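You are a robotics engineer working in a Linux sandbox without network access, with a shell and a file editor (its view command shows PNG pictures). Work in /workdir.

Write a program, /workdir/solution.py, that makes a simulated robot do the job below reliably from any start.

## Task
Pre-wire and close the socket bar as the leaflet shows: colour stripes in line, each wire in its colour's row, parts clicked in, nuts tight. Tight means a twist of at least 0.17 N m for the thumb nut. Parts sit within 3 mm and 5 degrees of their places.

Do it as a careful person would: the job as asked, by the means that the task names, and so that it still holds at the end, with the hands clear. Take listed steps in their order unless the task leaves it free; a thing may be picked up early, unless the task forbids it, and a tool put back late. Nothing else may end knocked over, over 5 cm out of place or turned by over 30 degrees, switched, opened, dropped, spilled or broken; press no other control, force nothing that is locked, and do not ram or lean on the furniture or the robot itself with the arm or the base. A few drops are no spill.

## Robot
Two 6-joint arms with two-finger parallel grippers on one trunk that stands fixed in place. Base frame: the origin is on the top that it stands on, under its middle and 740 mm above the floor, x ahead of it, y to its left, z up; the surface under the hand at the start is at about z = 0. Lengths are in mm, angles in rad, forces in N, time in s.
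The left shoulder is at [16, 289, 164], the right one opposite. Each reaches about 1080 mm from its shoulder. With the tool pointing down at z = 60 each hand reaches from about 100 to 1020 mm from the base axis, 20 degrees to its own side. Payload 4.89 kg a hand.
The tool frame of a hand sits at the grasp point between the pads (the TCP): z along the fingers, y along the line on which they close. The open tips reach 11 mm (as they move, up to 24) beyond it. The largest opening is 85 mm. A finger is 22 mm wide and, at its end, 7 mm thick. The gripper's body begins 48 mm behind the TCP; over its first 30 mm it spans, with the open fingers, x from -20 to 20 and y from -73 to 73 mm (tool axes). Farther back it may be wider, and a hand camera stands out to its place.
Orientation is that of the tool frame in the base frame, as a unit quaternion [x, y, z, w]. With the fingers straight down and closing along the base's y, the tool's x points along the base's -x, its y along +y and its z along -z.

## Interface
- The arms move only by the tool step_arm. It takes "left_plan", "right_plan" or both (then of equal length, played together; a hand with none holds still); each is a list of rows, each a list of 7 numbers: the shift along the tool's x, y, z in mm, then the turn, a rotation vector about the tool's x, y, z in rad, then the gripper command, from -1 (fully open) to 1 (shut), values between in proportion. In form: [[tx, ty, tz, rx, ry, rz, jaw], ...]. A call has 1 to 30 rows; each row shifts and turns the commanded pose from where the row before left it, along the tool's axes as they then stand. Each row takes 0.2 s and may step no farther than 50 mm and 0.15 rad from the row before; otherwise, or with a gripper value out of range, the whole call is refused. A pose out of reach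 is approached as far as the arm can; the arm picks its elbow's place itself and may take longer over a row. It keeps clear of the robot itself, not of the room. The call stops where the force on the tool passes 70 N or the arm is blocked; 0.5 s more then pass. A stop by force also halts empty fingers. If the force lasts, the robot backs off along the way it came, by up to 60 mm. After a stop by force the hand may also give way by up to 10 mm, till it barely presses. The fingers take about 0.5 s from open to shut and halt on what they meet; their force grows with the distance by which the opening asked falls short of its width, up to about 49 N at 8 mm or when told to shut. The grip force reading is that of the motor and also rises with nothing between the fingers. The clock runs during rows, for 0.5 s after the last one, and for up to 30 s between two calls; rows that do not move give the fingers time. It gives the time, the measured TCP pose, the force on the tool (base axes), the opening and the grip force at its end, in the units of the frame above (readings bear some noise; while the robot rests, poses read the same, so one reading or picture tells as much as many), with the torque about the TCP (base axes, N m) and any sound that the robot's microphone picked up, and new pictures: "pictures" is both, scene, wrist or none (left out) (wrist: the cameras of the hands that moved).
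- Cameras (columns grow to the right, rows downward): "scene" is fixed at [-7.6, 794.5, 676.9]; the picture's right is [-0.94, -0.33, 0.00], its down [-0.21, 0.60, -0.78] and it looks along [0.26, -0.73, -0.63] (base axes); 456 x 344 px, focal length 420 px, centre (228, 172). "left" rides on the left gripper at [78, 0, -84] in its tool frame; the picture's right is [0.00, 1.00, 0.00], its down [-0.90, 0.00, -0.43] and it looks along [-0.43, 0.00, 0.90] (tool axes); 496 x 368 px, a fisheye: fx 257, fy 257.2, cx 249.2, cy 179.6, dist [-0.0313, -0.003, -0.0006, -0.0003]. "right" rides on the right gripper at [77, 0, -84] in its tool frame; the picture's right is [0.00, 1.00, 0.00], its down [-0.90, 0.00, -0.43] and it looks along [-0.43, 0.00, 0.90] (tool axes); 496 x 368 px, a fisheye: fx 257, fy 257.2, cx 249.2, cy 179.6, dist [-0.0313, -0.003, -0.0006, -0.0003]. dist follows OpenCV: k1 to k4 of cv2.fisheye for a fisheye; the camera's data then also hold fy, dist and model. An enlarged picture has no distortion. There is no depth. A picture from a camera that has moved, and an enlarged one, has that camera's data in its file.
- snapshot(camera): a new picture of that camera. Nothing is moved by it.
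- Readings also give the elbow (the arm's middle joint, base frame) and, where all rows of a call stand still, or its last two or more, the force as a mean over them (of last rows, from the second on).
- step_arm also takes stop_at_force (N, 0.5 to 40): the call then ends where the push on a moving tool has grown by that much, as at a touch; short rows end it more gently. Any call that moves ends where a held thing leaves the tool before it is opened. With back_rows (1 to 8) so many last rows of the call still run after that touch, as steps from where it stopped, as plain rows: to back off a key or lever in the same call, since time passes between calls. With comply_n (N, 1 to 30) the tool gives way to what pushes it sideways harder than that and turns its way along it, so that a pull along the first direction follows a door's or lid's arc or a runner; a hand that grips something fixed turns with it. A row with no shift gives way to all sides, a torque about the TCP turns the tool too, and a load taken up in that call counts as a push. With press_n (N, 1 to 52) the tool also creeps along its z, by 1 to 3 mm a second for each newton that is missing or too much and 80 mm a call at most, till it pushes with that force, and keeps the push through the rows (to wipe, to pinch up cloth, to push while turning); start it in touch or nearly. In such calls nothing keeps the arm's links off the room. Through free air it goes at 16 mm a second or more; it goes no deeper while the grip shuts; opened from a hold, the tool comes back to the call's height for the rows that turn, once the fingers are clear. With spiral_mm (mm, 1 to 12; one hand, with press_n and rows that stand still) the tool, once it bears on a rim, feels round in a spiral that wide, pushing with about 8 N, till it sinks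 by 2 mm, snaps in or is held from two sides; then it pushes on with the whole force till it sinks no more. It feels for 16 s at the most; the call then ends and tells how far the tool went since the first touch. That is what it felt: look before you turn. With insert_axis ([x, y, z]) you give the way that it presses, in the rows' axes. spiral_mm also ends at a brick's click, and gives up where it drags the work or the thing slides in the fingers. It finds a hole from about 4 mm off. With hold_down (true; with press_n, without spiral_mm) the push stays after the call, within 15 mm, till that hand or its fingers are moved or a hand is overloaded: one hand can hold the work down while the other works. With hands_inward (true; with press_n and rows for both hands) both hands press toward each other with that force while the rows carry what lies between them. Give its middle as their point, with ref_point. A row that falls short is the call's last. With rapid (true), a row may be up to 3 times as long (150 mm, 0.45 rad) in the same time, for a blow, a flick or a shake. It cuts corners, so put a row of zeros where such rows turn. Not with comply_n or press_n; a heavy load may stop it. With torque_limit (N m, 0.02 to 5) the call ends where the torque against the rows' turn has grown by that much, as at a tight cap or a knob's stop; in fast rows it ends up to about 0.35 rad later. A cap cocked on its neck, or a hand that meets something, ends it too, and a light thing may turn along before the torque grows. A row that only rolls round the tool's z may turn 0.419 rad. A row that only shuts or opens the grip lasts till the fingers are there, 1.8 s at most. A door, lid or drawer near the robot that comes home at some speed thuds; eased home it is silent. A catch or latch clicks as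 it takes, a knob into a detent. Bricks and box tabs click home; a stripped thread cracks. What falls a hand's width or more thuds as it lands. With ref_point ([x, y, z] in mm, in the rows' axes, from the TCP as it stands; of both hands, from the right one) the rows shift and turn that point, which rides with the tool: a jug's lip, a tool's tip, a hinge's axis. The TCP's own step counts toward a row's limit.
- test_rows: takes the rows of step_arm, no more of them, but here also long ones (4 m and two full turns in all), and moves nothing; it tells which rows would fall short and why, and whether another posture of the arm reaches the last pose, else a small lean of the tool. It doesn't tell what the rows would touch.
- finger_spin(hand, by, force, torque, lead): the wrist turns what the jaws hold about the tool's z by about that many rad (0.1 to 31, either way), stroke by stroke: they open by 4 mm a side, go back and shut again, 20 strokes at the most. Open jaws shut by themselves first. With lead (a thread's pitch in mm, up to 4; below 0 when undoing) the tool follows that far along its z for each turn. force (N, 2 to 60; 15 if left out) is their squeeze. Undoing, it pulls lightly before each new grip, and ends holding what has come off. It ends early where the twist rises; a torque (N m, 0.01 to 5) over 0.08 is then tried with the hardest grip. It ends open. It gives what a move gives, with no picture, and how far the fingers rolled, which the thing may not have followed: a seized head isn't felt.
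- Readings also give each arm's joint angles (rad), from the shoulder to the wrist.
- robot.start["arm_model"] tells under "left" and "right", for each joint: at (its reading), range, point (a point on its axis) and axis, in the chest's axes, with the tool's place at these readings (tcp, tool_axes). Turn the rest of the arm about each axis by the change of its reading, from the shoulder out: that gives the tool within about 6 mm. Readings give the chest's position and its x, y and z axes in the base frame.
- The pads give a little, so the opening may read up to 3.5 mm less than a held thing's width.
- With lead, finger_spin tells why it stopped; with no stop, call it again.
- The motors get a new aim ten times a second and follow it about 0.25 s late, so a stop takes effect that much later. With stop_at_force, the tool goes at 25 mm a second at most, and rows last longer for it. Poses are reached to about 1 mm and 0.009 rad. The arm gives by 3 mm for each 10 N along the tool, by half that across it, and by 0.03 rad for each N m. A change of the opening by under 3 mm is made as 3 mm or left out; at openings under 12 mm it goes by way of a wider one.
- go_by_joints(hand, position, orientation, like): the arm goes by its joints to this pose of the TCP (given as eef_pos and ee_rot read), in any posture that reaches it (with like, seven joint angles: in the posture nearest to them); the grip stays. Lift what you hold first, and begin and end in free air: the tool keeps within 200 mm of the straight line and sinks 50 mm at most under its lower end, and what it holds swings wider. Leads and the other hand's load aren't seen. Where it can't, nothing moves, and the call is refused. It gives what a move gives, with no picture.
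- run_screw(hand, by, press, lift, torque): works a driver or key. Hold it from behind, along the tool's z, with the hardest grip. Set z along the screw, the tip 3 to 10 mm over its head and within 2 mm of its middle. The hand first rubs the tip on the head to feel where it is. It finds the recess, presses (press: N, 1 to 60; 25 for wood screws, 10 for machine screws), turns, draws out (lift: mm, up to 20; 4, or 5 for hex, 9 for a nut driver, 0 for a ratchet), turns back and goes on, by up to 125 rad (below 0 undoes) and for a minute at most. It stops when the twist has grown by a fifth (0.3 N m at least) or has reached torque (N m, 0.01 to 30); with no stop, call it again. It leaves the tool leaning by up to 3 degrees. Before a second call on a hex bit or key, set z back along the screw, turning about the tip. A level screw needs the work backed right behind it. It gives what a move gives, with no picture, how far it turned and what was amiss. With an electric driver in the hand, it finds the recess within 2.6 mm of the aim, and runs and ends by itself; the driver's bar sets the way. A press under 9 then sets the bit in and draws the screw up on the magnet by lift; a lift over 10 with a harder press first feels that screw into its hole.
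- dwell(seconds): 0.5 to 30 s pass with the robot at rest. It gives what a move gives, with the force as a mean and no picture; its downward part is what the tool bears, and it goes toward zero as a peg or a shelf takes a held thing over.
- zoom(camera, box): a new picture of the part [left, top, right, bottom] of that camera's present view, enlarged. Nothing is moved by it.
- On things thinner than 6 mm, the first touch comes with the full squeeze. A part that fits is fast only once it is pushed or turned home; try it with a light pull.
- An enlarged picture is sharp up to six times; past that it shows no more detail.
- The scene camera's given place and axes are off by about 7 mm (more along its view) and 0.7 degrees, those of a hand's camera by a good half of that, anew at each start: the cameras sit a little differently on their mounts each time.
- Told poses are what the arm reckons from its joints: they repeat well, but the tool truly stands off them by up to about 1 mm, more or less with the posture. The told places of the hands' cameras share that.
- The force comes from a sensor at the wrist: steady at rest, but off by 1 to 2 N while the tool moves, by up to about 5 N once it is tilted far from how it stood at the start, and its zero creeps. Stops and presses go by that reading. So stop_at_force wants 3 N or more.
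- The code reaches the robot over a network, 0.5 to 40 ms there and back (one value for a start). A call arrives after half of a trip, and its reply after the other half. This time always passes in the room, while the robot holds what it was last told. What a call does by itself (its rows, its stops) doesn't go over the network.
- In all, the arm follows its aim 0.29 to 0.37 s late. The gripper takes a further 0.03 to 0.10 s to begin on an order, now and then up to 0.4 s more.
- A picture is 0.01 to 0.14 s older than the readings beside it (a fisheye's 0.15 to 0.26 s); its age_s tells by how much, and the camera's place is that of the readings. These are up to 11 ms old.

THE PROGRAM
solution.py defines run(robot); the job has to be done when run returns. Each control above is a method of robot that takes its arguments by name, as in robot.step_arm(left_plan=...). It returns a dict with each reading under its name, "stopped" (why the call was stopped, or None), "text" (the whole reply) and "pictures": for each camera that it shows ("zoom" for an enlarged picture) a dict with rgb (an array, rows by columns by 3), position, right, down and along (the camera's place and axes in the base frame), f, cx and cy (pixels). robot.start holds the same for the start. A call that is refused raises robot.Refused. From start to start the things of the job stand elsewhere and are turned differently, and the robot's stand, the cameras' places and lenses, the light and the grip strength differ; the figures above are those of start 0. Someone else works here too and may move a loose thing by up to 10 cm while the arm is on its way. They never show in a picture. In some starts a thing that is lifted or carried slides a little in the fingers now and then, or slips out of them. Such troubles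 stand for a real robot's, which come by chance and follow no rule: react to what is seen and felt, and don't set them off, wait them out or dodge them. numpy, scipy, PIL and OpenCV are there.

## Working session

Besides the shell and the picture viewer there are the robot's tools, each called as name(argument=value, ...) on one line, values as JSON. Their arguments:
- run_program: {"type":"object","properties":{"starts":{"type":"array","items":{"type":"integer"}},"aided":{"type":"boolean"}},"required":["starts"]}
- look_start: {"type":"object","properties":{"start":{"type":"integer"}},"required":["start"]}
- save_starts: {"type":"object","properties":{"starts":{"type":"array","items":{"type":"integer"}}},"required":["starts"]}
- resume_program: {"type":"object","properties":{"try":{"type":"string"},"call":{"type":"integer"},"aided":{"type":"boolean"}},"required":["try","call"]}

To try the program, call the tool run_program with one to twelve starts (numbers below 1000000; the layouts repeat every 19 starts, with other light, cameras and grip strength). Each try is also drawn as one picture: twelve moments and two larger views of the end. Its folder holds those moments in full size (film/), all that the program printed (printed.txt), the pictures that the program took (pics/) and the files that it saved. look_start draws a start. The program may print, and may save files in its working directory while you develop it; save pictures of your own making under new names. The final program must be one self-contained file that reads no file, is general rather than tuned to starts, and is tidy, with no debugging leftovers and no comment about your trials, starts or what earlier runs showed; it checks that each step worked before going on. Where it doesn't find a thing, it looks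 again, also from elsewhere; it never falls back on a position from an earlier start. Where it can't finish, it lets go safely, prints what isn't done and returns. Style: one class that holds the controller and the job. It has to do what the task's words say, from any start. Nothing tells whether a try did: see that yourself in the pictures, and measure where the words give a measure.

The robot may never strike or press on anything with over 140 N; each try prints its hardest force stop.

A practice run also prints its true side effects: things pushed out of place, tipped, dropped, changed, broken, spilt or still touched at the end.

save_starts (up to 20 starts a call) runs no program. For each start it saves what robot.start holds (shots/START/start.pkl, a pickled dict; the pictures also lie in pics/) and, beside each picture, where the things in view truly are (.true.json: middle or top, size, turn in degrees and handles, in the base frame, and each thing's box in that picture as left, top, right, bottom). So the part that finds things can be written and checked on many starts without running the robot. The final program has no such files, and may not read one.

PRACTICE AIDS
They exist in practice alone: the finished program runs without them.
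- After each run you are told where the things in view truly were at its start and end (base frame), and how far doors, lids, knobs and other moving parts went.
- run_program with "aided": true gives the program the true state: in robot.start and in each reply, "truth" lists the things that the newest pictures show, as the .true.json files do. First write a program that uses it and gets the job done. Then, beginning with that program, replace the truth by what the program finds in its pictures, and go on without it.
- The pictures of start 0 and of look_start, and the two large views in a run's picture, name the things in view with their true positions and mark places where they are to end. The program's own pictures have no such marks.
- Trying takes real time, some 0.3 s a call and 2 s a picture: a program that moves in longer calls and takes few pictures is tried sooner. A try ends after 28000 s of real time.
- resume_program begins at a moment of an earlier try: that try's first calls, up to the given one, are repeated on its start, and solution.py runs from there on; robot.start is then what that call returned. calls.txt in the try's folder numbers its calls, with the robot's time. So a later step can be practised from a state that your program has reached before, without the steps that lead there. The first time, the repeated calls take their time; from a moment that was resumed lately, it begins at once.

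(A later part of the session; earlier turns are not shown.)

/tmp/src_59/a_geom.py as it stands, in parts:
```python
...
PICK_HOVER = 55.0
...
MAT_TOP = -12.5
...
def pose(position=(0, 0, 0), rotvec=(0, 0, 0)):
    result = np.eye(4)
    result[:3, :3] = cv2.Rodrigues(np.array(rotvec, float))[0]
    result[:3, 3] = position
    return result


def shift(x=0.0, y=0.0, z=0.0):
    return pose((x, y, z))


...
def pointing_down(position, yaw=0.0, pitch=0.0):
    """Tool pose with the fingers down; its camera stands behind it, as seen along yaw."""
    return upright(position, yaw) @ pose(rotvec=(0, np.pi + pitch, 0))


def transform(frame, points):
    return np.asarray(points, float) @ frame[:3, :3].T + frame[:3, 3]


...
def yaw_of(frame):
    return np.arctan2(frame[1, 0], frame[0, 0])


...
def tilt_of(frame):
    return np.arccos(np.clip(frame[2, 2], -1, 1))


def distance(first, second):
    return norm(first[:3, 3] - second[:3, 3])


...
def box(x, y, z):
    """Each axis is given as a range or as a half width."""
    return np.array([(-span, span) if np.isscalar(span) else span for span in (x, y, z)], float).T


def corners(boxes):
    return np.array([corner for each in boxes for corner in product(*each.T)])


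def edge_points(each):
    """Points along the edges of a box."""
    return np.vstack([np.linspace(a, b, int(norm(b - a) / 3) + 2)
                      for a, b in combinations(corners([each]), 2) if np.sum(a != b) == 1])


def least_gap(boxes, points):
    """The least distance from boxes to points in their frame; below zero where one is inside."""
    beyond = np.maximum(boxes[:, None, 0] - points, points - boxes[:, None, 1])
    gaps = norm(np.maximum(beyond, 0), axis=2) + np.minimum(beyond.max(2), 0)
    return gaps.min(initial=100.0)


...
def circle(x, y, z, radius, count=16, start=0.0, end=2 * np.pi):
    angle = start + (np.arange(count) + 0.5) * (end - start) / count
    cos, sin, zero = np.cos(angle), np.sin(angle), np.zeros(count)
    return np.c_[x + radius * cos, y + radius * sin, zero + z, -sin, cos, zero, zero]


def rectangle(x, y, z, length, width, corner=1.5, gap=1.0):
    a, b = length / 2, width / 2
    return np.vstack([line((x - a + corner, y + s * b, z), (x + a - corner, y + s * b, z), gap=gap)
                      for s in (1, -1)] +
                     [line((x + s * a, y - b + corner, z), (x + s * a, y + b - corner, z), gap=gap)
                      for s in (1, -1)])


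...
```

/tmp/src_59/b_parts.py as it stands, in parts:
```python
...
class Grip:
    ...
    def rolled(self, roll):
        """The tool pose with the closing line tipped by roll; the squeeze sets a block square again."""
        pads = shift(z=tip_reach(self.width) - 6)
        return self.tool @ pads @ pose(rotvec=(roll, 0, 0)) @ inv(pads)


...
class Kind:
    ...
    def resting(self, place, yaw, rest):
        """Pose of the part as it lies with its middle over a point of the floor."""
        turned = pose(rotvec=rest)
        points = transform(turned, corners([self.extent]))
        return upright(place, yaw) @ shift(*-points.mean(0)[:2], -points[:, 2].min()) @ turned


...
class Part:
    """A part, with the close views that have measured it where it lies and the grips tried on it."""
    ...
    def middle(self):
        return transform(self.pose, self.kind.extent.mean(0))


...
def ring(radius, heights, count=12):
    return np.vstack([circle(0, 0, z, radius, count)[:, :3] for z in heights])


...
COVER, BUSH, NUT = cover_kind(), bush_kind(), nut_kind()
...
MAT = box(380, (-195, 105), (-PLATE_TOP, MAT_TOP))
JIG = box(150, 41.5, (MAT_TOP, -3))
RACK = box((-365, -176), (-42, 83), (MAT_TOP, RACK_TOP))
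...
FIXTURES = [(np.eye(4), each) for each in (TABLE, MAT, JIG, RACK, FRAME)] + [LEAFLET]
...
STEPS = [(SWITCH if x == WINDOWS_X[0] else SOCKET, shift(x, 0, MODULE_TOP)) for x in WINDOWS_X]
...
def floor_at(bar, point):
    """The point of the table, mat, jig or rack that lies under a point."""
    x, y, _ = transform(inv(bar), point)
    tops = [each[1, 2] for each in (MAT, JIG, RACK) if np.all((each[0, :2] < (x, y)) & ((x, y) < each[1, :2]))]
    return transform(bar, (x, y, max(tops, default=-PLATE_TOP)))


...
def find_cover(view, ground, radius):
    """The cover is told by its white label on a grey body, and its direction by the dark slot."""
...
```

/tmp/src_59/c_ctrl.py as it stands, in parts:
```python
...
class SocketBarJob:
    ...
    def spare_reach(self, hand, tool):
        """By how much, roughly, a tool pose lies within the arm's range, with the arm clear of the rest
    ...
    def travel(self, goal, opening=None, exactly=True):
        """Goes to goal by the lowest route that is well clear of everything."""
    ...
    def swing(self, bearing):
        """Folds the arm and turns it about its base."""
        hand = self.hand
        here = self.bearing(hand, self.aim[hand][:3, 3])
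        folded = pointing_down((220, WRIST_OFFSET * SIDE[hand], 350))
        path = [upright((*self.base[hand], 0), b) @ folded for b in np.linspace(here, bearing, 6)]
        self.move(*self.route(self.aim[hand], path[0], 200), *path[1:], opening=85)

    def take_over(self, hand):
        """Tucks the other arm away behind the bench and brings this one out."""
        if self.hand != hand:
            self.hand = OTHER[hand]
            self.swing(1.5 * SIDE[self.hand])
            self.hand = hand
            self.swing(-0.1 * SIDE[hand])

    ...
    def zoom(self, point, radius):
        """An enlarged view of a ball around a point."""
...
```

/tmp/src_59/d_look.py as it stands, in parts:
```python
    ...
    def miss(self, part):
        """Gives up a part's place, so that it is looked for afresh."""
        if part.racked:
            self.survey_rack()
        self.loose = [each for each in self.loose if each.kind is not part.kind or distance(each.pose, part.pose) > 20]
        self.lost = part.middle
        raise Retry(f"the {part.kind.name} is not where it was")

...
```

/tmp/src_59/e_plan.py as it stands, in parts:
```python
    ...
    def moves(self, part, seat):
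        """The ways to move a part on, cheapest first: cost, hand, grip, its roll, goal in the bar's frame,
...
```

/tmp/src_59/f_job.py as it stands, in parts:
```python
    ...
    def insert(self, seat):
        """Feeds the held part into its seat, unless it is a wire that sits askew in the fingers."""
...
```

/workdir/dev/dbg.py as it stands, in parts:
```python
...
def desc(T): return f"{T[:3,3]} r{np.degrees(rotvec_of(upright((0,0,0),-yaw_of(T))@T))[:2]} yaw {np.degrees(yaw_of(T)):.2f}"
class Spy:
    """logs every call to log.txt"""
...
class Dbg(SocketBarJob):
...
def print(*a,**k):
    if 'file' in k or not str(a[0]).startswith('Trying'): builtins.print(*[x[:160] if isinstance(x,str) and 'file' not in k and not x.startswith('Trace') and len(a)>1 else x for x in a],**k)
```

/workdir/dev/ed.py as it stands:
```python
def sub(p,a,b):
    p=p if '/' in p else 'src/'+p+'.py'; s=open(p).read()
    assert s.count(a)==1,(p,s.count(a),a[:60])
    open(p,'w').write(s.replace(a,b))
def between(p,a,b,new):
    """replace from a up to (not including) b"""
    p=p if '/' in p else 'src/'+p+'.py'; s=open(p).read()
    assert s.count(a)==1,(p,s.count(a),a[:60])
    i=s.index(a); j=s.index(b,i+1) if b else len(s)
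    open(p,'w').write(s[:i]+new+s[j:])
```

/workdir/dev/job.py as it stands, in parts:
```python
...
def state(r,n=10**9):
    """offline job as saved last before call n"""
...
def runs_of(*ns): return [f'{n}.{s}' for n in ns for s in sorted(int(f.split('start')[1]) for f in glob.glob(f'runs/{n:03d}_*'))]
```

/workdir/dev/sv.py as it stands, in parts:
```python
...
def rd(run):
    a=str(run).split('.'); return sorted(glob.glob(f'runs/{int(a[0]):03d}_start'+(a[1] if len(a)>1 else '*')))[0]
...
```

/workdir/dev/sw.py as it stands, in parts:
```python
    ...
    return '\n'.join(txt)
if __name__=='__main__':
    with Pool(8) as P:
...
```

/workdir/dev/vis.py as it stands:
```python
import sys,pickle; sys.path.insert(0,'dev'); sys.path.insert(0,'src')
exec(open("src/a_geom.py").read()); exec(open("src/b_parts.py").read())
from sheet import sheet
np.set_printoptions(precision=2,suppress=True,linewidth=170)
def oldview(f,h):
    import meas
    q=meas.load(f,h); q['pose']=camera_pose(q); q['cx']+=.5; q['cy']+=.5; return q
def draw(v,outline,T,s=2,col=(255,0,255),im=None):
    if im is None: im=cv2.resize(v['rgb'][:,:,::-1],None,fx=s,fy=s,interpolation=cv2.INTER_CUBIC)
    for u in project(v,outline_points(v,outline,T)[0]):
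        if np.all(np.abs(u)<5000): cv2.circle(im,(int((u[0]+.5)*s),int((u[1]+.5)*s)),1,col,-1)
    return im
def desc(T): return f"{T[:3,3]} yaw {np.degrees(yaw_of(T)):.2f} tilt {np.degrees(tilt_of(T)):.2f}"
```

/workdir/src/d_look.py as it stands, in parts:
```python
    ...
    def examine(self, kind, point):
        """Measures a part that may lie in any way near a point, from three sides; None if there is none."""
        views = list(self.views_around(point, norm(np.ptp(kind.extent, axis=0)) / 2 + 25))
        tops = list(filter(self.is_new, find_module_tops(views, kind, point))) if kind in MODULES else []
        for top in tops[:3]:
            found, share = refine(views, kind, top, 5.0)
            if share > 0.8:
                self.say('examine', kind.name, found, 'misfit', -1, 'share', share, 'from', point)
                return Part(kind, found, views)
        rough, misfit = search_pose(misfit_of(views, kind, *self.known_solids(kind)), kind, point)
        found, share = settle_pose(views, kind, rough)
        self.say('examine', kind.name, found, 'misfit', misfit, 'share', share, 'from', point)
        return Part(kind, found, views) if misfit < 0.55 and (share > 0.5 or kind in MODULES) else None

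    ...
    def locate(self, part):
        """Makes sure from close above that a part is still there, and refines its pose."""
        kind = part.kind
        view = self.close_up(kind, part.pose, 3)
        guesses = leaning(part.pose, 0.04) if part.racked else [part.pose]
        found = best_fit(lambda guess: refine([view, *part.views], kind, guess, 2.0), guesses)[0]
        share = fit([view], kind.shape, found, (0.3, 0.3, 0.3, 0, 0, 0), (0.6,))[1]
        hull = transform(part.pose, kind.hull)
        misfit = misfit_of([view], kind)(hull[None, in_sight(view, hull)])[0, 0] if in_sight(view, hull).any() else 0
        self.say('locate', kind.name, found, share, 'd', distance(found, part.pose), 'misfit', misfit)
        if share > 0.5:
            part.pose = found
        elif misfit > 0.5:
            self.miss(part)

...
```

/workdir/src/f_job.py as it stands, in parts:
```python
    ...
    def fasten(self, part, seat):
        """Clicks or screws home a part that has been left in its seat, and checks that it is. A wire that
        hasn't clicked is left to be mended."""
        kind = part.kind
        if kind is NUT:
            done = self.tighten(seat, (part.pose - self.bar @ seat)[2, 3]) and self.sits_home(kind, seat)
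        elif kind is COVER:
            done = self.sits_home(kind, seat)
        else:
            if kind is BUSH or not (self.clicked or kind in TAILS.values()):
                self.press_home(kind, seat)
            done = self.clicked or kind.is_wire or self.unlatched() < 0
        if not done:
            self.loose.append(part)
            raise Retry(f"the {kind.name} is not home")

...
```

```bash
cd /workdir; grep -c pop runs/060*/log.txt | sed 's/.*start//;s/.log.txt//' | tr '\n' ' '; python3 dev/an.py 60 150 60 | grep -v "plan green link\|17/.* released\|17/.* pressed\|17/.*stopped in row 1\|strays\|plan .* module" | cut -c1-150; python3 dev/ws.py 60 | grep -v " f sp$\|set-\?[0-2] a$"
```

```text
272:0 273:0 274:0 275:0 276:0 277:0 278:0 279:0 280:0 281:0 282:0 283:0 ## 272 layout 6
  spirals 1
  17/509 RETRY the cable bush is not between the fingers
  17/516 inspect cable bush [481.54 208.49 20.98] r[0. 0.] yaw 177.81 0.14 d 6.9
  17/525 examine cable bush [447.04 264.82 22.46] r[-83.03 27.6 ] yaw 54.51 misfit 1.34 share 0.45 from [474.97 210.59 14.41]
  17/525 RETRY the cable bush is not where it was
  17/539 examine cable bush [442.7 266.28 21.07] r[0. 0.] yaw 160.84 misfit 0.02 share 0.94 from [442.35 266.05 14.99]
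## 273 layout 7
  spirals 2
  -/51 cal right 7 [ 2.5 -3.73 4.41 -0.19 -0.13 -0.25] 0.3 [300.2 -30.29 21.54] r[0. 0.] yaw 89.94
  16/493 locate back cover [439.39 -9.84 50.57] r[0. 0.] yaw 91.13 0.03 d 0.02 misfit 0.48
  16/495 RETRY a finger met something beside the back cover
  16/502 inspect back cover [438.61 -10.38 57.4 ] r[0. 0.] yaw 91.24 0.26 d 6.91
  16/511 examine back cover [365.05 -5.57 -5.4 ] r[120.16 -4.52] yaw -121.80 misfit 0.22 share 0.23 from [439.4 -9.84 30.05]
  16/511 RETRY the back cover is not where it was
  16/532 examine back cover [460.97 80.37 20. ] r[-117.69 7.11] yaw -94.91 misfit 0.09 share 0.34 from [447.61 64.62 28.67]
  17/599 held [-0.66 0.65 2.24] r[-0.02 0. ] yaw 0.05 0.99
  18/636 spiral [ 0.27 -0.49 6.37] False [-0.06, -0.04, 0.04]
## 274 layout 8
  spirals 2
  3/171 held [-0.59 0.21 7.87] r[0.01 0.18] yaw -0.05 0.96
  7/261 held [ 0.04 0.01 -3.6 ] r[ 0.01 -0.01] yaw 0.12 0.91
  16/493 check [-0.05 0.93 2.1 ] r[0. 0.] yaw -0.01 0.87
## 275 layout 9
  1/106 inspect socket module [342.62 466.06 33.31] r[0. 0.] yaw 86.63 0.64 d 9.29
  1/115 examine socket module [342.82 464.44 31.85] r[-2.4 15.44] yaw 80.95 misfit -1 share 0.97 from [343.44 468.19 11.3 ]
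  1/122 RETRY the socket module is not between the fingers
  1/135 examine socket module [398.57 503.45 29.46] r[27.56 50.72] yaw 48.72 misfit 1.3 share 0.5 from [342.91 460.95 19.39]
  1/135 RETRY the socket module is not where it was
  1/149 examine socket module [399.29 495.99 27.01] r[0. 0.] yaw 16.46 misfit -1 share 0.94 from [399.86 496.42 11.3 ]
  15/524 held [ 0.11 -0.38 0.02] r[0.07 0.3 ] yaw -0.05 0.52
  19/629 inspect thumb nut [503.31 178.72 15.86] r[0. 0.] yaw 172.73 0.57 d 3.74
  19/638 examine thumb nut [507.78 176.62 17.38] r[ 0.5 -45.54] yaw 179.11 misfit 0.15 share 0.9 from [504.11 175.11 7.8 ]
  19/638 plan thumb nut left last False cost 10.93 w 24.8 lean 0.01 0.79 roll 0 
## 276 layout 10
  1/104 inspect socket module [289.81 464.6 30.55] r[0. 0.] yaw -87.02 0.59 d 6.54
  1/113 examine socket module [289.71 463.44 31.35] r[ 0.74 -18.1 ] yaw -92.43 misfit -1 share 0.99 from [289.32 466.63 11.36]
  1/128 examine socket module [289.33 463.52 31.49] r[ 0.73 -17.83] yaw -92.34 misfit -1 share 0.93 from [289.7 459.4 18.99]
  3/188 #188 307s step l [222.2, 9.6, 100.1] y-7.1 t0.4 F[-0.1, 0.6, 1.0] o0.0 g30.4 stopped in row 7 (left hand): the held thing left the tool; the c
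  3/188 RETRY the socket module slipped out of the fingers
  3/202 examine socket module [218.16 18.14 34.03] r[0. 0.] yaw -22.99 misfit -1 share 0.91 from [218.48 18.08 19.48]
  12/435 held [ 0.05 -0.17 -0.62] r[-0.11 -0.07] yaw 20.65 0.96
  12/436 RETRY the green link has turned in the fingers
  12/455 examine green link [ 415.52 -252.95 8.33] r[-88.01 0.44] yaw -159.37 misfit 0.0 share 0.91 from [ 422.62 -275.23 10.01]
  12/468 examine green link [ 415.54 -253.1 9.87] r[90.33 -0.1 ] yaw 20.33 misfit 0.01 share 0.95 from [ 420.86 -267.15 8.86]
  12/476 floor [ 0.08 -0.88 -1.74]
  12/480 held [-0.09 -0.07 1.02] r[-0.07 -2.25] yaw 1.07 0.95
  12/483 #483 776s step r [303.5, -134.1, 47.6] y1.3 t36.0 F[-0.5, 1.0, 0.3] o0.0 g34.1 {'press_n': 5, 'spiral_mm': 3, 'insert_axis': [0.5808527033841
  12/483 RETRY the green link slipped out of the fingers
  12/497 examine green link [ 325.74 -131.22 7.96] r[-5.1 2.5] yaw -90.07 misfit -0.0 share 0.9 from [ 327.8 -132.54 20.01]
  15/576 held [ 0.05 -0.08 0.01] r[-0.04 0.17] yaw -0.01 0.56
  17/626 examine cable bush [362.31 103.92 20.8 ] r[0. 0.] yaw 172.26 misfit 0.06 share 0.9 from [361.6 103.7 14.86]
## 277 layout 11
  spirals 2
  3/165 locate socket module [334.82 355. 34.12] r[0. 0.] yaw 94.09 0.06 d 0.02 misfit 2.66
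  3/165 RETRY the socket module is not where it was
  3/179 examine socket module [371.19 309.01 34.6 ] r[0. 0.] yaw 92.81 misfit -1 share 0.92 from [371.74 309.28 19.59]
  16/504 entry [-1.06 0.25] [ 0.12 -0.17 -0.06]
  16/513 check [0.53 1.16 2.65] r[0. 0.] yaw -0.03 0.72
  19/599 spiral [ 1.44 -0.19 7.32] False [0.05, 0.15, -0.02]
## 278 layout 12
  spirals 1
## 279 layout 13
  spirals 4
  2/134 inspect socket module [248.87 527.86 10.03] r[0. 0.] yaw -132.90 0.71 d 19.14
  2/144 examine socket module [259.12 514.79 31.98] r[ 7.64 -10.1 ] yaw -127.51 misfit -1 share 0.89 from [257.5 519.28 11.8 ]
## 280 layout 14
  spirals 2
  14/438 entry [-1.02 0.03] [-0.01 0.35 0.37]
  16/495 check [-0.38 0.7 3.58] r[0. 0.] yaw 0.12 0.72
  18/550 spiral [-0.62 -0.75 6.91] False [-0.04, 0.15, 0.02]
## 281 layout 15
  2/140 examine socket module [220.88 367.08 29.93] r[-8.85 -8.45] yaw -42.41 misfit -1 share 0.8 from [219.54 368.89 10.67]
  3/173 RETRY the socket module is not between the fingers
  3/180 inspect socket module [234.1 153.89 33.07] r[0. 0.] yaw -101.57 0.0 d 0.0
  3/189 examine socket module [261.07 157.32 32.73] r[-113.51 6.95] yaw 71.91 misfit 1.23 share 0.0 from [234.1 153.89 20.07]
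  3/189 RETRY the socket module is not where it was
  3/203 examine socket module [295.16 189.75 33.45] r[0. 0.] yaw -106.68 misfit -1 share 0.84 from [295.05 190. 18.1 ]
  10/394 held [-0.07 -0.61 -0.73] r[-0.03 0. ] yaw 1.37 0.93
  17/549 locate cable bush [403.42 187.82 20.12] r[0. 0.] yaw -116.55 0.88 d 2.51 misfit 0.13
  18/578 inspect thumb nut [ 504.42 -345.95 14.22] r[0. 0.] yaw 176.89 0.44 d 1.85
  18/587 examine thumb nut [ 508.04 -344.62 16.69] r[ 0.79 -42.05] yaw 179.03 misfit 0.01 share 0.89 from [ 503.38 -344.48 7.17]
  18/589 plan thumb nut right last True cost 5.95 w 24.8 lean 0.73 0.0 roll 0 
  18/589 plan thumb nut right last True cost 4.55 w 24.8 lean 0.73 0.0 roll 0 
  18/602 examine thumb nut [ 508.24 -344.68 15.6 ] r[ -0.12 -42.07] yaw -179.20 misfit 0.02 share 0.93 from [ 503.02 -344.64 11.12]
  18/602 plan thumb nut right last True cost 5.07 w 24.8 lean 0.73 0.0 roll 0 
## 282 layout 16
  1/103 inspect socket module [274.21 384.3 16.47] r[0. 0.] yaw -158.09 0.8 d 8.11
  1/107 locate socket module [274.08 384.6 15.52] r[0. 0.] yaw -158.18 0.16 d 1.0 misfit 0.87
  1/107 RETRY the socket module is not where it was
  1/121 examine socket module [275.42 380.18 28.83] r[7.96 0.11] yaw -158.22 misfit -1 share 0.98 from [275.84 381.39 11.14]
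  16/509 check [0.25 0.87 2.42] r[0. 0.] yaw -0.04 0.77
## 283 layout 17
  spirals 1
  2/150 #150 237s step r [250.2, 46.1, 95.4] y103.4 t0.3 F[-0.3, 0.1, 0.6] o0.0 g33.9 stopped in row 17 (right hand): the held thing left the tool; th
  2/150 RETRY the socket module slipped out of the fingers
  2/164 examine socket module [246.43 67.76 40.79] r[-27.17 0.08] yaw 105.56 misfit 0.17 share 0.76 from [246.67 68.63 19.77]
  14/469 entry [-0.03 1.09] [ 0.19 -0.1 0.12]
  19/613 spiral [0.3 3.76 9.13] False [-0.06, -0.18, 0.01]
060 274 7 f h(z-4,p-0,t0)
060 274 10 f set0 a sp
060 274 11 a sp
060 276 12 a h(z-1,p-0,t21) TURN s h(z1,p-2,t1) set9 DROP a
060 279 10 f set10 a
060 279 12 a sp
060 280 10 f set7 a
12 runs
```

```bash
cd /workdir && ls dev/*.png pics | head -30; ls runs | head -8; ls runs/001*/pics runs/002*/pics | head -30; df -h . | tail -1
```

```text
dev/a.png
dev/m1.png
dev/m2.png

pics:
002_start1
003_start8
004_start0
005_start0
007_start0
008_start5
009_start18
010_start0
runs/002_start1/pics:
000_scene.png
/dev/vda        252G   11G   71G  13% /ls: cannot access 'runs/001*/pics': No such file or directory
```

```bash
cd /workdir && ls runs/004_start0/pics runs/005_start0/pics runs/003_start8/pics | head -40; ls old | head
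```

```text
a_geom.py
b_ctrl.py
src_r34
src_r35ls: cannot access 'runs/004_start0/pics': No such file or directory
ls: cannot access 'runs/005_start0/pics': No such file or directory
ls: cannot access 'runs/003_start8/pics': No such file or directory
```

```bash
cd /workdir && cat > dev/t10.py <<'EOF'
def run(robot):
  j=Dbg(Spy(robot))
  j.hand='left'; j.swing(0.1); j.hand=None; j.take_over('left')
  point=np.array([572,-10,133.])
  tool=pointing_down((0,0,0),0,-0.55)
  tool=shift(*(point-transform(tool@j.mount['left'],(0,-120,380))))@tool
  j.travel(tool,exactly=False)
  print(j.tool())
  for i,y in enumerate((130,0,-130)):
    v=j.zoom(point+(0,y+40,0),135); cv2.imwrite(f'leaf{i}.png',v['rgb'][:,:,::-1])
EOF
./mk t10
```

```text
(no output)
```

run_program(starts=[0])

```text
start 0: the program ran to its end; ended at 18 s after 7 calls; force stops 0; side effects: none; picture: runs/061_start0/film.png
truly, at the start (base frame, mm): back cover middle [469.0, 19.0, 28.0], turned -87.0 degrees; switch module middle [216.0, 264.0, 21.0], turned 23.0 degrees; socket module middle [199.0, 77.0, 21.0], turned 88.0 degrees; socket module middle [324.0, 246.0, 21.0], turned -41.0 degrees; socket module middle [206.0, 388.0, 13.0], turned -147.0 degrees; green link wire middle [280.0, -232.0, 24.0], turned -90.0 degrees; green link wire middle [280.0, -286.0, 24.0], turned -90.0 degrees; green link wire middle [280.0, -340.0, 24.0], turned -90.0 degrees; blue link wire middle [325.0, -232.0, 24.0], turned -90.0 degrees; blue link wire middle [325.0, -286.0, 24.0], turned -90.0 degrees; blue link wire middle [325.0, -340.0, 24.0], turned -90.0 degrees; red link wire middle [235.0, -232.0, 24.0], turned -90.0 degrees; red link wire middle [235.0, -286.0, 24.0],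 turned -90.0 degrees; red link wire middle [235.0, -340.0, 24.0], turned -90.0 degrees; red tail wire middle [233.0, -380.0, 45.0], turned -90.0 degrees; green tail wire middle [278.0, -380.0, 45.0], turned -90.0 degrees
truly, at the end (base frame, mm): back cover middle [469.0, 19.0, 28.0], turned -87.0 degrees; switch module middle [216.0, 264.0, 21.0], turned 23.0 degrees; socket module middle [199.0, 77.0, 21.0], turned 88.0 degrees; socket module middle [324.0, 246.0, 21.0], turned -41.0 degrees; socket module middle [206.0, 388.0, 13.0], turned -147.0 degrees; green link wire middle [280.0, -232.0, 24.0], turned -90.0 degrees; green link wire middle [280.0, -286.0, 24.0], turned -90.0 degrees; green link wire middle [280.0, -340.0, 24.0], turned -90.0 degrees; blue link wire middle [325.0, -232.0, 24.0], turned -90.0 degrees; blue link wire middle [325.0, -286.0, 24.0], turned -90.0 degrees; blue link wire middle [325.0, -340.0, 24.0], turned -90.0 degrees; red link wire middle [235.0, -232.0, 24.0], turned -90.0 degrees; red link wire middle [235.0, -286.0, 24.0], turned -90.0 degrees; red link wire middle [235.0, -340.0, 24.0], turned -90.0 degrees; red tail wire middle [233.0, -380.0, 45.0], turned -90.0 degrees; green tail wire middle [278.0, -380.0, 45.0], turned -90.0 degrees
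[[ -0.85   0.     0.52 430.  ]
 [  0.     1.    -0.   -12.  ]
 [ -0.52   0.    -0.85 410.4 ]
 [  0.     0.     0.     1.  ]]
```

```bash
cd /workdir && cp /tmp/final_59.py solution.py && python3 -c "
import cv2,numpy as np
ims=[cv2.imread(f'runs/061_start0/leaf{i}.png') for i in range(3)]
print([i.shape for i in ims])
cv2.imwrite('dev/a.png',np.hstack([cv2.resize(i,(640,640)) for i in ims]))"
```

```text
[(496, 496, 3), (496, 496, 3), (496, 496, 3)]
```

View /workdir/dev/a.png

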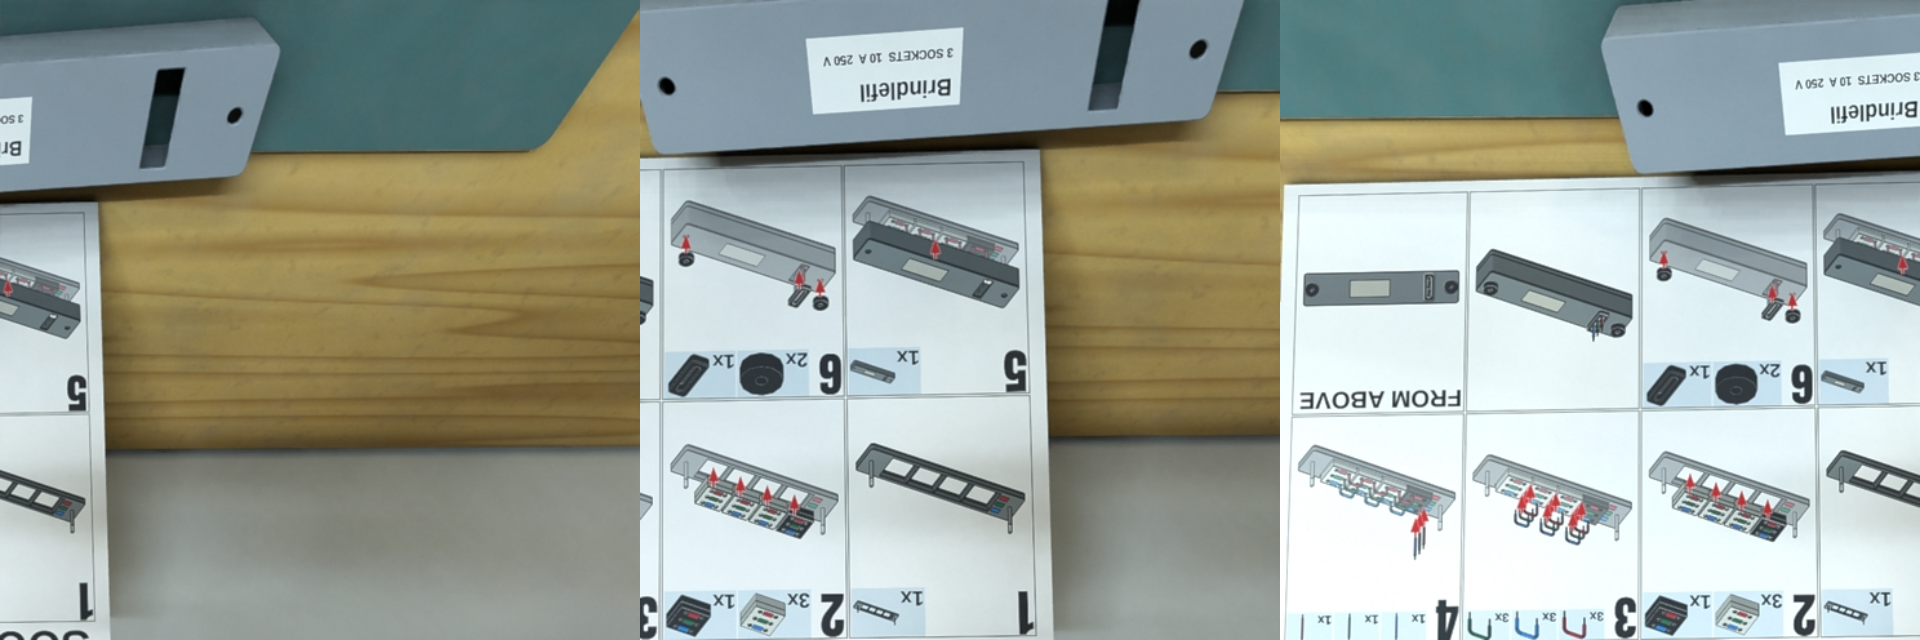

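```bash
cd /workdir && cat > /tmp/h.py <<'EOF'
import glob,re
out=[]
for f in sorted(glob.glob('runs/05[05679]*/log.txt')+glob.glob('runs/06*/log.txt')):
    Ls=open(f).read().split('\n')
    for i,l in enumerate(Ls):
        m=re.match(r'\s+locate (\w+ \w+) .* (\S+) d (\S+) misfit (\S+)',l)
        if m and float(m[2])<=0.5:
            nxt=[x.strip()[:50] for x in Ls[i+1:i+7] if 'RETRY' in x]
            out.append((float(m[4]),f[5:17],m[1],m[2],m[3],nxt))
for o in sorted(out): print(*o)
EOF
python3 /tmp/h.py; grep -h "check" runs/05[579]*/log.txt runs/06*/log.txt | grep -v wirecheck | python3 -c "
import sys,re,numpy as np
R=[]
for l in sys.stdin:
    m=re.search(r'\[(.*?)\]',l); R.append([*map(float,m[1].split()),float(l.split()[-1])])
R=np.array(R); d=np.linalg.norm(R[:,:3],axis=1)
print(len(R),np.sort(d)[-10:].round(2),np.sort(R[:,3])[:10])"
```

```text
0.18 057_start248 blue tail 0.5 1.99 []
0.42 057_start256 switch module 0.29 0.62 []
0.48 060_start273 back cover 0.03 0.02 ['RETRY a finger met something beside the back cover']
0.71 055_start225 socket module 0.22 3.31 ['RETRY the socket module is not where it was']
0.74 059_start263 socket module 0.13 0.02 ['RETRY the socket module is not where it was']
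0.82 057_start244 socket module 0.17 1.95 ['RETRY the socket module is not where it was']
0.87 060_start282 socket module 0.16 1.0 ['RETRY the socket module is not where it was']
1.18 057_start249 red link 0.15 0.74 []
1.24 057_start249 red link 0.21 0.57 []
1.35 057_start249 red link 0.13 0.22 []
1.39 057_start248 switch module 0.27 2.01 ['RETRY the switch module is not where it was']
1.93 050_start210 green tail 0.29 1.22 ['RETRY the green tail is not where it was']
2.54 050_start213 socket module 0.08 0.03 ['RETRY the socket module is not where it was']
2.65 055_start235 socket module 0.06 0.02 ['RETRY the socket module is not where it was']
2.66 060_start277 socket module 0.06 0.02 ['RETRY the socket module is not where it was']
2.78 057_start243 switch module 0.03 0.02 ['RETRY the switch module is not where it was']
2.86 050_start208 socket module 0.01 0.0 ['RETRY the socket module is not where it was']
3.26 050_start217 switch module 0.01 0.0 ['RETRY the switch module is not where it was']
3.67 055_start229 back cover 0.27 0.08 ['RETRY the back cover is not where it was']
132 [2.13 2.13 2.3  2.36 2.57 2.58 2.94 3.05 3.67 3.73] [0.7  0.72 0.72 0.76 0.77 0.77 0.81 0.85 0.86 0.87]
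```

```bash
cd /workdir && python3 dev/sv.py 60.273 5 0.6 488-535
```

```text
(no output)
```

View /workdir/dev/a.png

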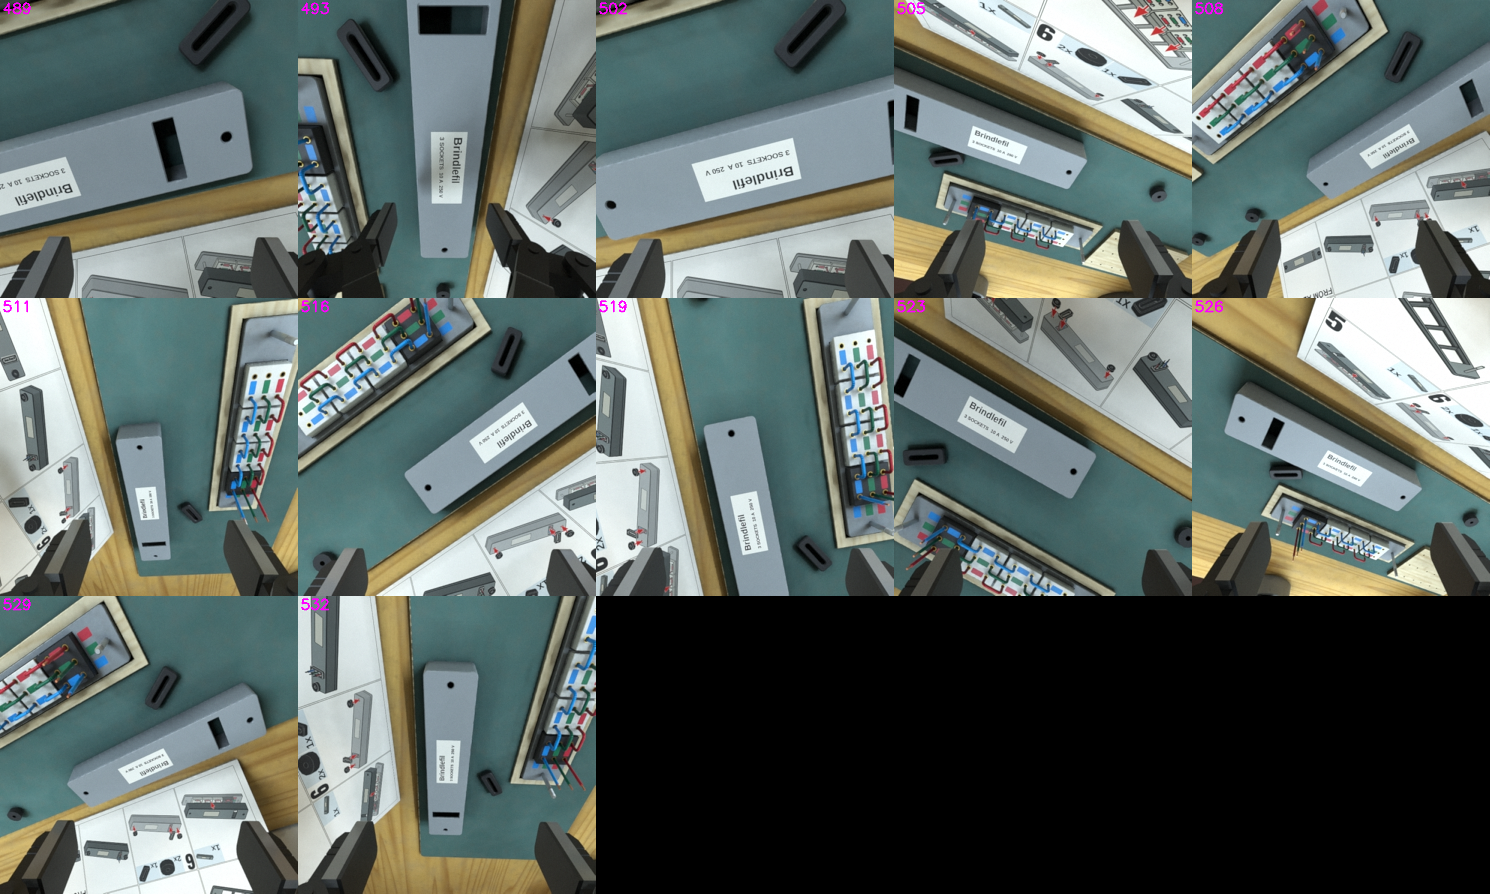

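```bash
cd /workdir && cat dev/ex.py && PYTHONPATH=dev python3 - <<'EOP'
from ed import *
sub('d_look','''        for top in tops[:3]:
''','''        if kind is COVER:
            tops = [part.pose for view in views for part in find_cover(view, shift(*floor_at(self.bar, point)), 250)]
        for top in tops[:3]:
''')
sub('d_look','''        elif misfit > 0.5:
            self.miss(part)''','''        elif misfit > 0.5 or share < 0.15 and tilt_of(part.pose) < 0.2:
            self.miss(part)''')
EOP
python3 dev/ex.py cover 060 2>&1 | tail; python3 dev/ex.py cover 05 2>&1 | tail
```

```text
"""ex.py WORD [RUNPREFIX]: repeat the logged examines offline"""
import sys; sys.path.insert(0,'dev')
from job import *
R=pickle.load(open('/tmp/exams.pkl','rb'))
sel=[x for x in R if re.search(sys.argv[1],x[1]) and re.match(sys.argv[2] if len(sys.argv)>2 else '',x[0])]
stride=int(sys.argv[3]) if len(sys.argv)>3 else 1
for r,name,ns,p,step in sel[::stride]:
    kind=KIND[name]
    try: j=state(r,ns[0]); V=[L(r,n) for n in ns]; j.bar[0]
    except Exception as e: continue
    same=[q for q in j.loose if q.kind is kind]
    near=[q for q in same if norm(q.middle-p)<40]
    for q in near or same[-1:]: j.loose.remove(q)
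    j.views_around=lambda *a:V; got=[]; j.say=lambda *a:got.append(a)
    res=j.examine(kind,p); a=got[-1]
    old=[l for s,n,w,l in events(r,'examine') if n==ns[-1]][0]; T=parse(old); o=old.split()
    f=lambda T:f"{transform(T,kind.extent.mean(0)).round(1)} t{np.degrees(tilt_of(T)):.0f}"
    print(r,ns[-1],name[:6],'old',f(T),o[o.index('misfit')+1],o[o.index('share')+1],'| new',f(a[2]),'%.2f %.2f'%(a[4],a[6]),'ok' if res else '--')
```

```bash
cd /workdir && sed -i "s|^R=pickle.load.*|R=[(r,k.name,ns,p,s) for r in runs_of(*range(42,200)) if glob.glob(rd(r)+'/log.txt') for k,ns,p,s in exams(r)]|" dev/ex.py && python3 dev/ex.py cover 2>&1 | tail -20
```

```text
44.10 568 back c old [412.9 139.   18.2] t85 -0.0 0.24 | new [414.1 136.6  28.5] t0 -1.00 0.90 ok
44.14 489 back c old [456.9  38.6  14.5] t114 0.08 0.27 | new [457.9  35.7  28.2] t0 -1.00 0.84 ok
55.229 488 back c old [ 453.1 -161.6   52.7] t44 0.17 0.4 | new [ 448.3 -161.1   28.6] t0 -1.00 0.84 ok
59.261 511 back c old [439.2  40.1  28.2] t0 0.06 0.88 | new [439.2  40.1  28.2] t0 -1.00 0.88 ok
60.273 511 back c old [379.7 -15.5   4.9] t120 0.22 0.23 | new [446.2  78.5  29.6] t0 -1.00 0.88 ok
60.273 532 back c old [443.   83.   29.6] t118 0.09 0.34 | new [446.4  78.5  29.4] t0 -1.00 0.89 ok
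```

```bash
cd /workdir && cat > dev/lay.py <<'EOF'
import sys,time; sys.path.insert(0,'dev')
from job import *
def layouts():
    seen={}
    for r in runs_of(60,59,57):
        lay=int(r.split('.')[1])%19
        if lay in seen: continue
        sv=[int(l.split()[-1]) for l in open(rd(r)+'/log.txt') if 'SAVED' in l]
        seen[lay]=state(r,sv[0])
    return seen
if __name__=='__main__':
    S=layouts(); k=1.6; im=np.full((int(420*k),int(920*k),3),255,np.uint8)
    P=lambda p:((np.asarray(p)[...,:2]*(1,-1)+(420,180))*k).astype(np.int32)
    for b in (MAT,JIG,RACK): cv2.rectangle(im,tuple(P(b[0]).tolist()),tuple(P(b[1]).tolist()),(0,0,0),2)
    for lay,j in sorted(S.items()):
        gaps=[]
        for p in j.loose:
            if p.kind.is_wire: continue
            T=inv(j.bar)@p.pose; c=P(transform(T,corners([p.kind.extent])))
            col={SWITCH:(0,0,0),SOCKET:(200,120,0),COVER:(180,180,180),BUSH:(0,0,255),NUT:(0,160,0)}[p.kind]
            if p.kind is NUT: cv2.circle(im,tuple(P(T[:3,3]).tolist()),int(12.4*k),col)
            else: cv2.polylines(im,[cv2.convexHull(c)],True,col)
            cv2.putText(im,str(lay),tuple((P(T[:3,3])+(-6,4)).tolist()),0,.35,col)
        print(lay,j.bar[:2,3].round(),round(np.degrees(yaw_of(j.bar))),len(j.loose),end=' | ')
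    cv2.imwrite('dev/a.png',im)
EOF
python3 dev/lay.py
```

```text
0 [300. -31.] 90 20 | 1 [ 300. -131.] 90 20 | 2 [251.  20.] 90 20 | 3 [250.  20.] 90 20 | 4 [300.  70.] 90 20 | 5 [249. 119.] 90 20 | 6 [300. 119.] 90 20 | 7 [300. -30.] 90 20 | 8 [250.  19.] 90 20 | 9 [300.  69.] 90 20 | 10 [300.  69.] 90 20 | 11 [300. 119.] 90 20 | 12 [301.  20.] 90 20 | 13 [300. 120.] 90 20 | 14 [299.  69.] 90 20 | 15 [300. -31.] 90 20 | 16 [299. -30.] 90 20 | 17 [300.  69.] 90 20 | 18 [301. -30.] 90 20 | 
```

View /workdir/dev/a.png

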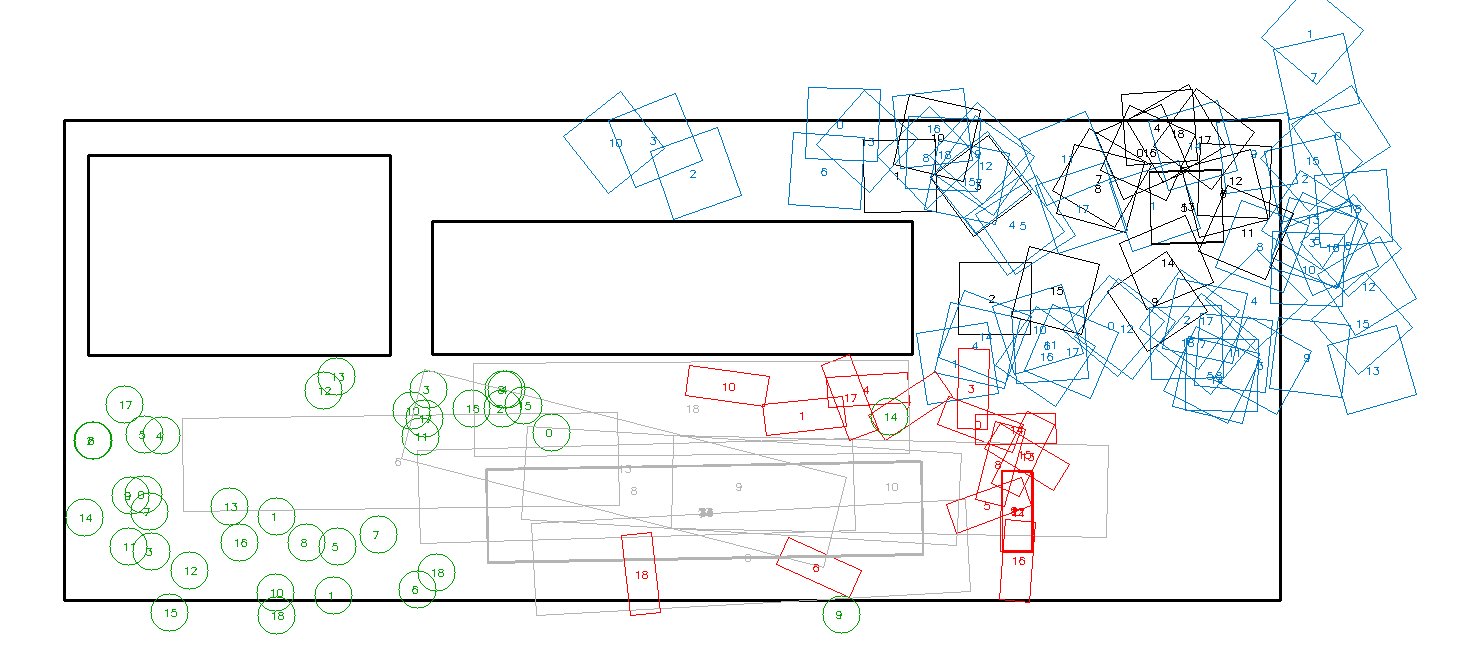

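```bash
cd /workdir && cat > dev/syn.py <<'EOF'
"""planner on synthetic layouts: syn.py FROM TO"""
import sys,time; sys.path.insert(0,'dev')
from lay import *
S=layouts()
OBS={k:[inv(j.bar)@p.pose for j in S.values() for p in j.loose if p.kind is k] for k in (COVER,SWITCH,SOCKET,BUSH,NUT)}
def pts(p): return transform(p.pose,ring(12.4,(0,-11,-15),24) if p.kind is NUT else edge_points(p.kind.extent))
def make(seed):
    rng=np.random.default_rng(seed); j0=S[int(rng.integers(19))]; j=Off(j0.bar); j.slots=[]
    j.loose=[Part(p.kind,p.pose) for p in j0.loose if p.kind.is_wire]
    for k in (COVER,SWITCH,SOCKET,SOCKET,SOCKET,BUSH,NUT,NUT):
        while True:
            T=OBS[k][rng.integers(len(OBS[k]))]; xy=T[:2,3]+rng.normal(size=2)*25
            yaw=yaw_of(T)+rng.normal()*.1 if k is COVER else rng.random()*6.28
            p=Part(k,k.resting((*xy,MAT_TOP),yaw,(0,0,0)))
            over=np.r_[MAT[0,:2]-xy,xy-MAT[1,:2]]; i=over.argmax()
            if over[i]>0:
                n=np.eye(3)[i%2]*(1 if i>1 else -1); e=np.r_[xy,MAT_TOP]-n*over[i]
                d=(pts(p)-e)@n
                if d.min()>0: p.pose=shift(z=-8)@p.pose
                else:
                    a=np.arcsin(min(.7,8/d.max())) if k is not NUT else .72
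                    p.pose=shift(*e)@pose(rotvec=a*np.cross((0,0,1),n))@shift(*-e)@p.pose
                    if k is NUT: p.pose=shift(z=-4-p.pose[2,3])@p.pose
            if min(least_gap(b[None]+box(0,0,20),transform(inv(f),pts(p))) for f,b in FIXTURES[2:6])<3: continue
            p.pose=j.bar@p.pose
            if min(norm(p.middle[:2]-b) for b in j.base.values())<115: continue
            if min([99]+[min(least_gap(q.kind.extent[None],transform(inv(q.pose),pts(p))),least_gap(k.extent[None],transform(inv(p.pose),pts(q)))) for q in j.loose])<8: continue
            j.loose.append(p); break
    j.loose.sort(key=lambda part: distance(part.pose, j.bar)); return j
def trial(seed):
    j=make(seed); out=[]
    for kind,seat in STEPS:
        c=[q for q in j.loose if q.kind is kind][::-1]; p=c[0]
        if not kind.is_wire:
            for p in c:
                ok=next((m for m in j.moves(p,seat) if min(j.spare_reach(m[1],shift(z=z)@p.pose@m[2].rolled(m[3])) for z in (0,PICK_HOVER))>0),None)
                if ok: break
            if not ok: out.append(f"NONE {kind.name} {desc(inv(j.bar)@p.pose)} base {p.middle[:2].round()}")
            elif not ok[5] and ok[0]>12: out.append(f"stage{ok[0]:.0f} {kind.name[:5]}")
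            elif ok[0]>9: out.append(f"c{ok[0]:.0f} {kind.name[:5]}")
        j.loose.remove(p); j.fitted.append(Part(kind,seat))
    return out
if __name__=='__main__':
    for s in range(int(sys.argv[1]),int(sys.argv[2])):
        o=trial(s)
        if o: print(s,*o,sep=' | ',flush=True)
EOF
export OMP_NUM_THREADS=1; (timeout 560 python3 dev/syn.py 0 150 > /tmp/s1.txt 2>&1 &) ; timeout 560 python3 dev/syn.py 1000 1150 > /tmp/s2.txt 2>&1; cat /tmp/s1.txt /tmp/s2.txt | cut -c1-220
```

```text
22 | c10 cable
1000 | c11 thumb
1003 | stage14 socke
1009 | c10 socke
1011 | c9 switc
1013 | c10 socke
```

```bash
cd /workdir && sed -i "s/        if o: print(s,\*o/        print(s,*o/" dev/syn.py && (OMP_NUM_THREADS=1 nohup nice -n 19 python3 dev/syn.py 2000 2400 > /tmp/s3.txt 2>&1 &) ; ./mk full
```

```text
built
```

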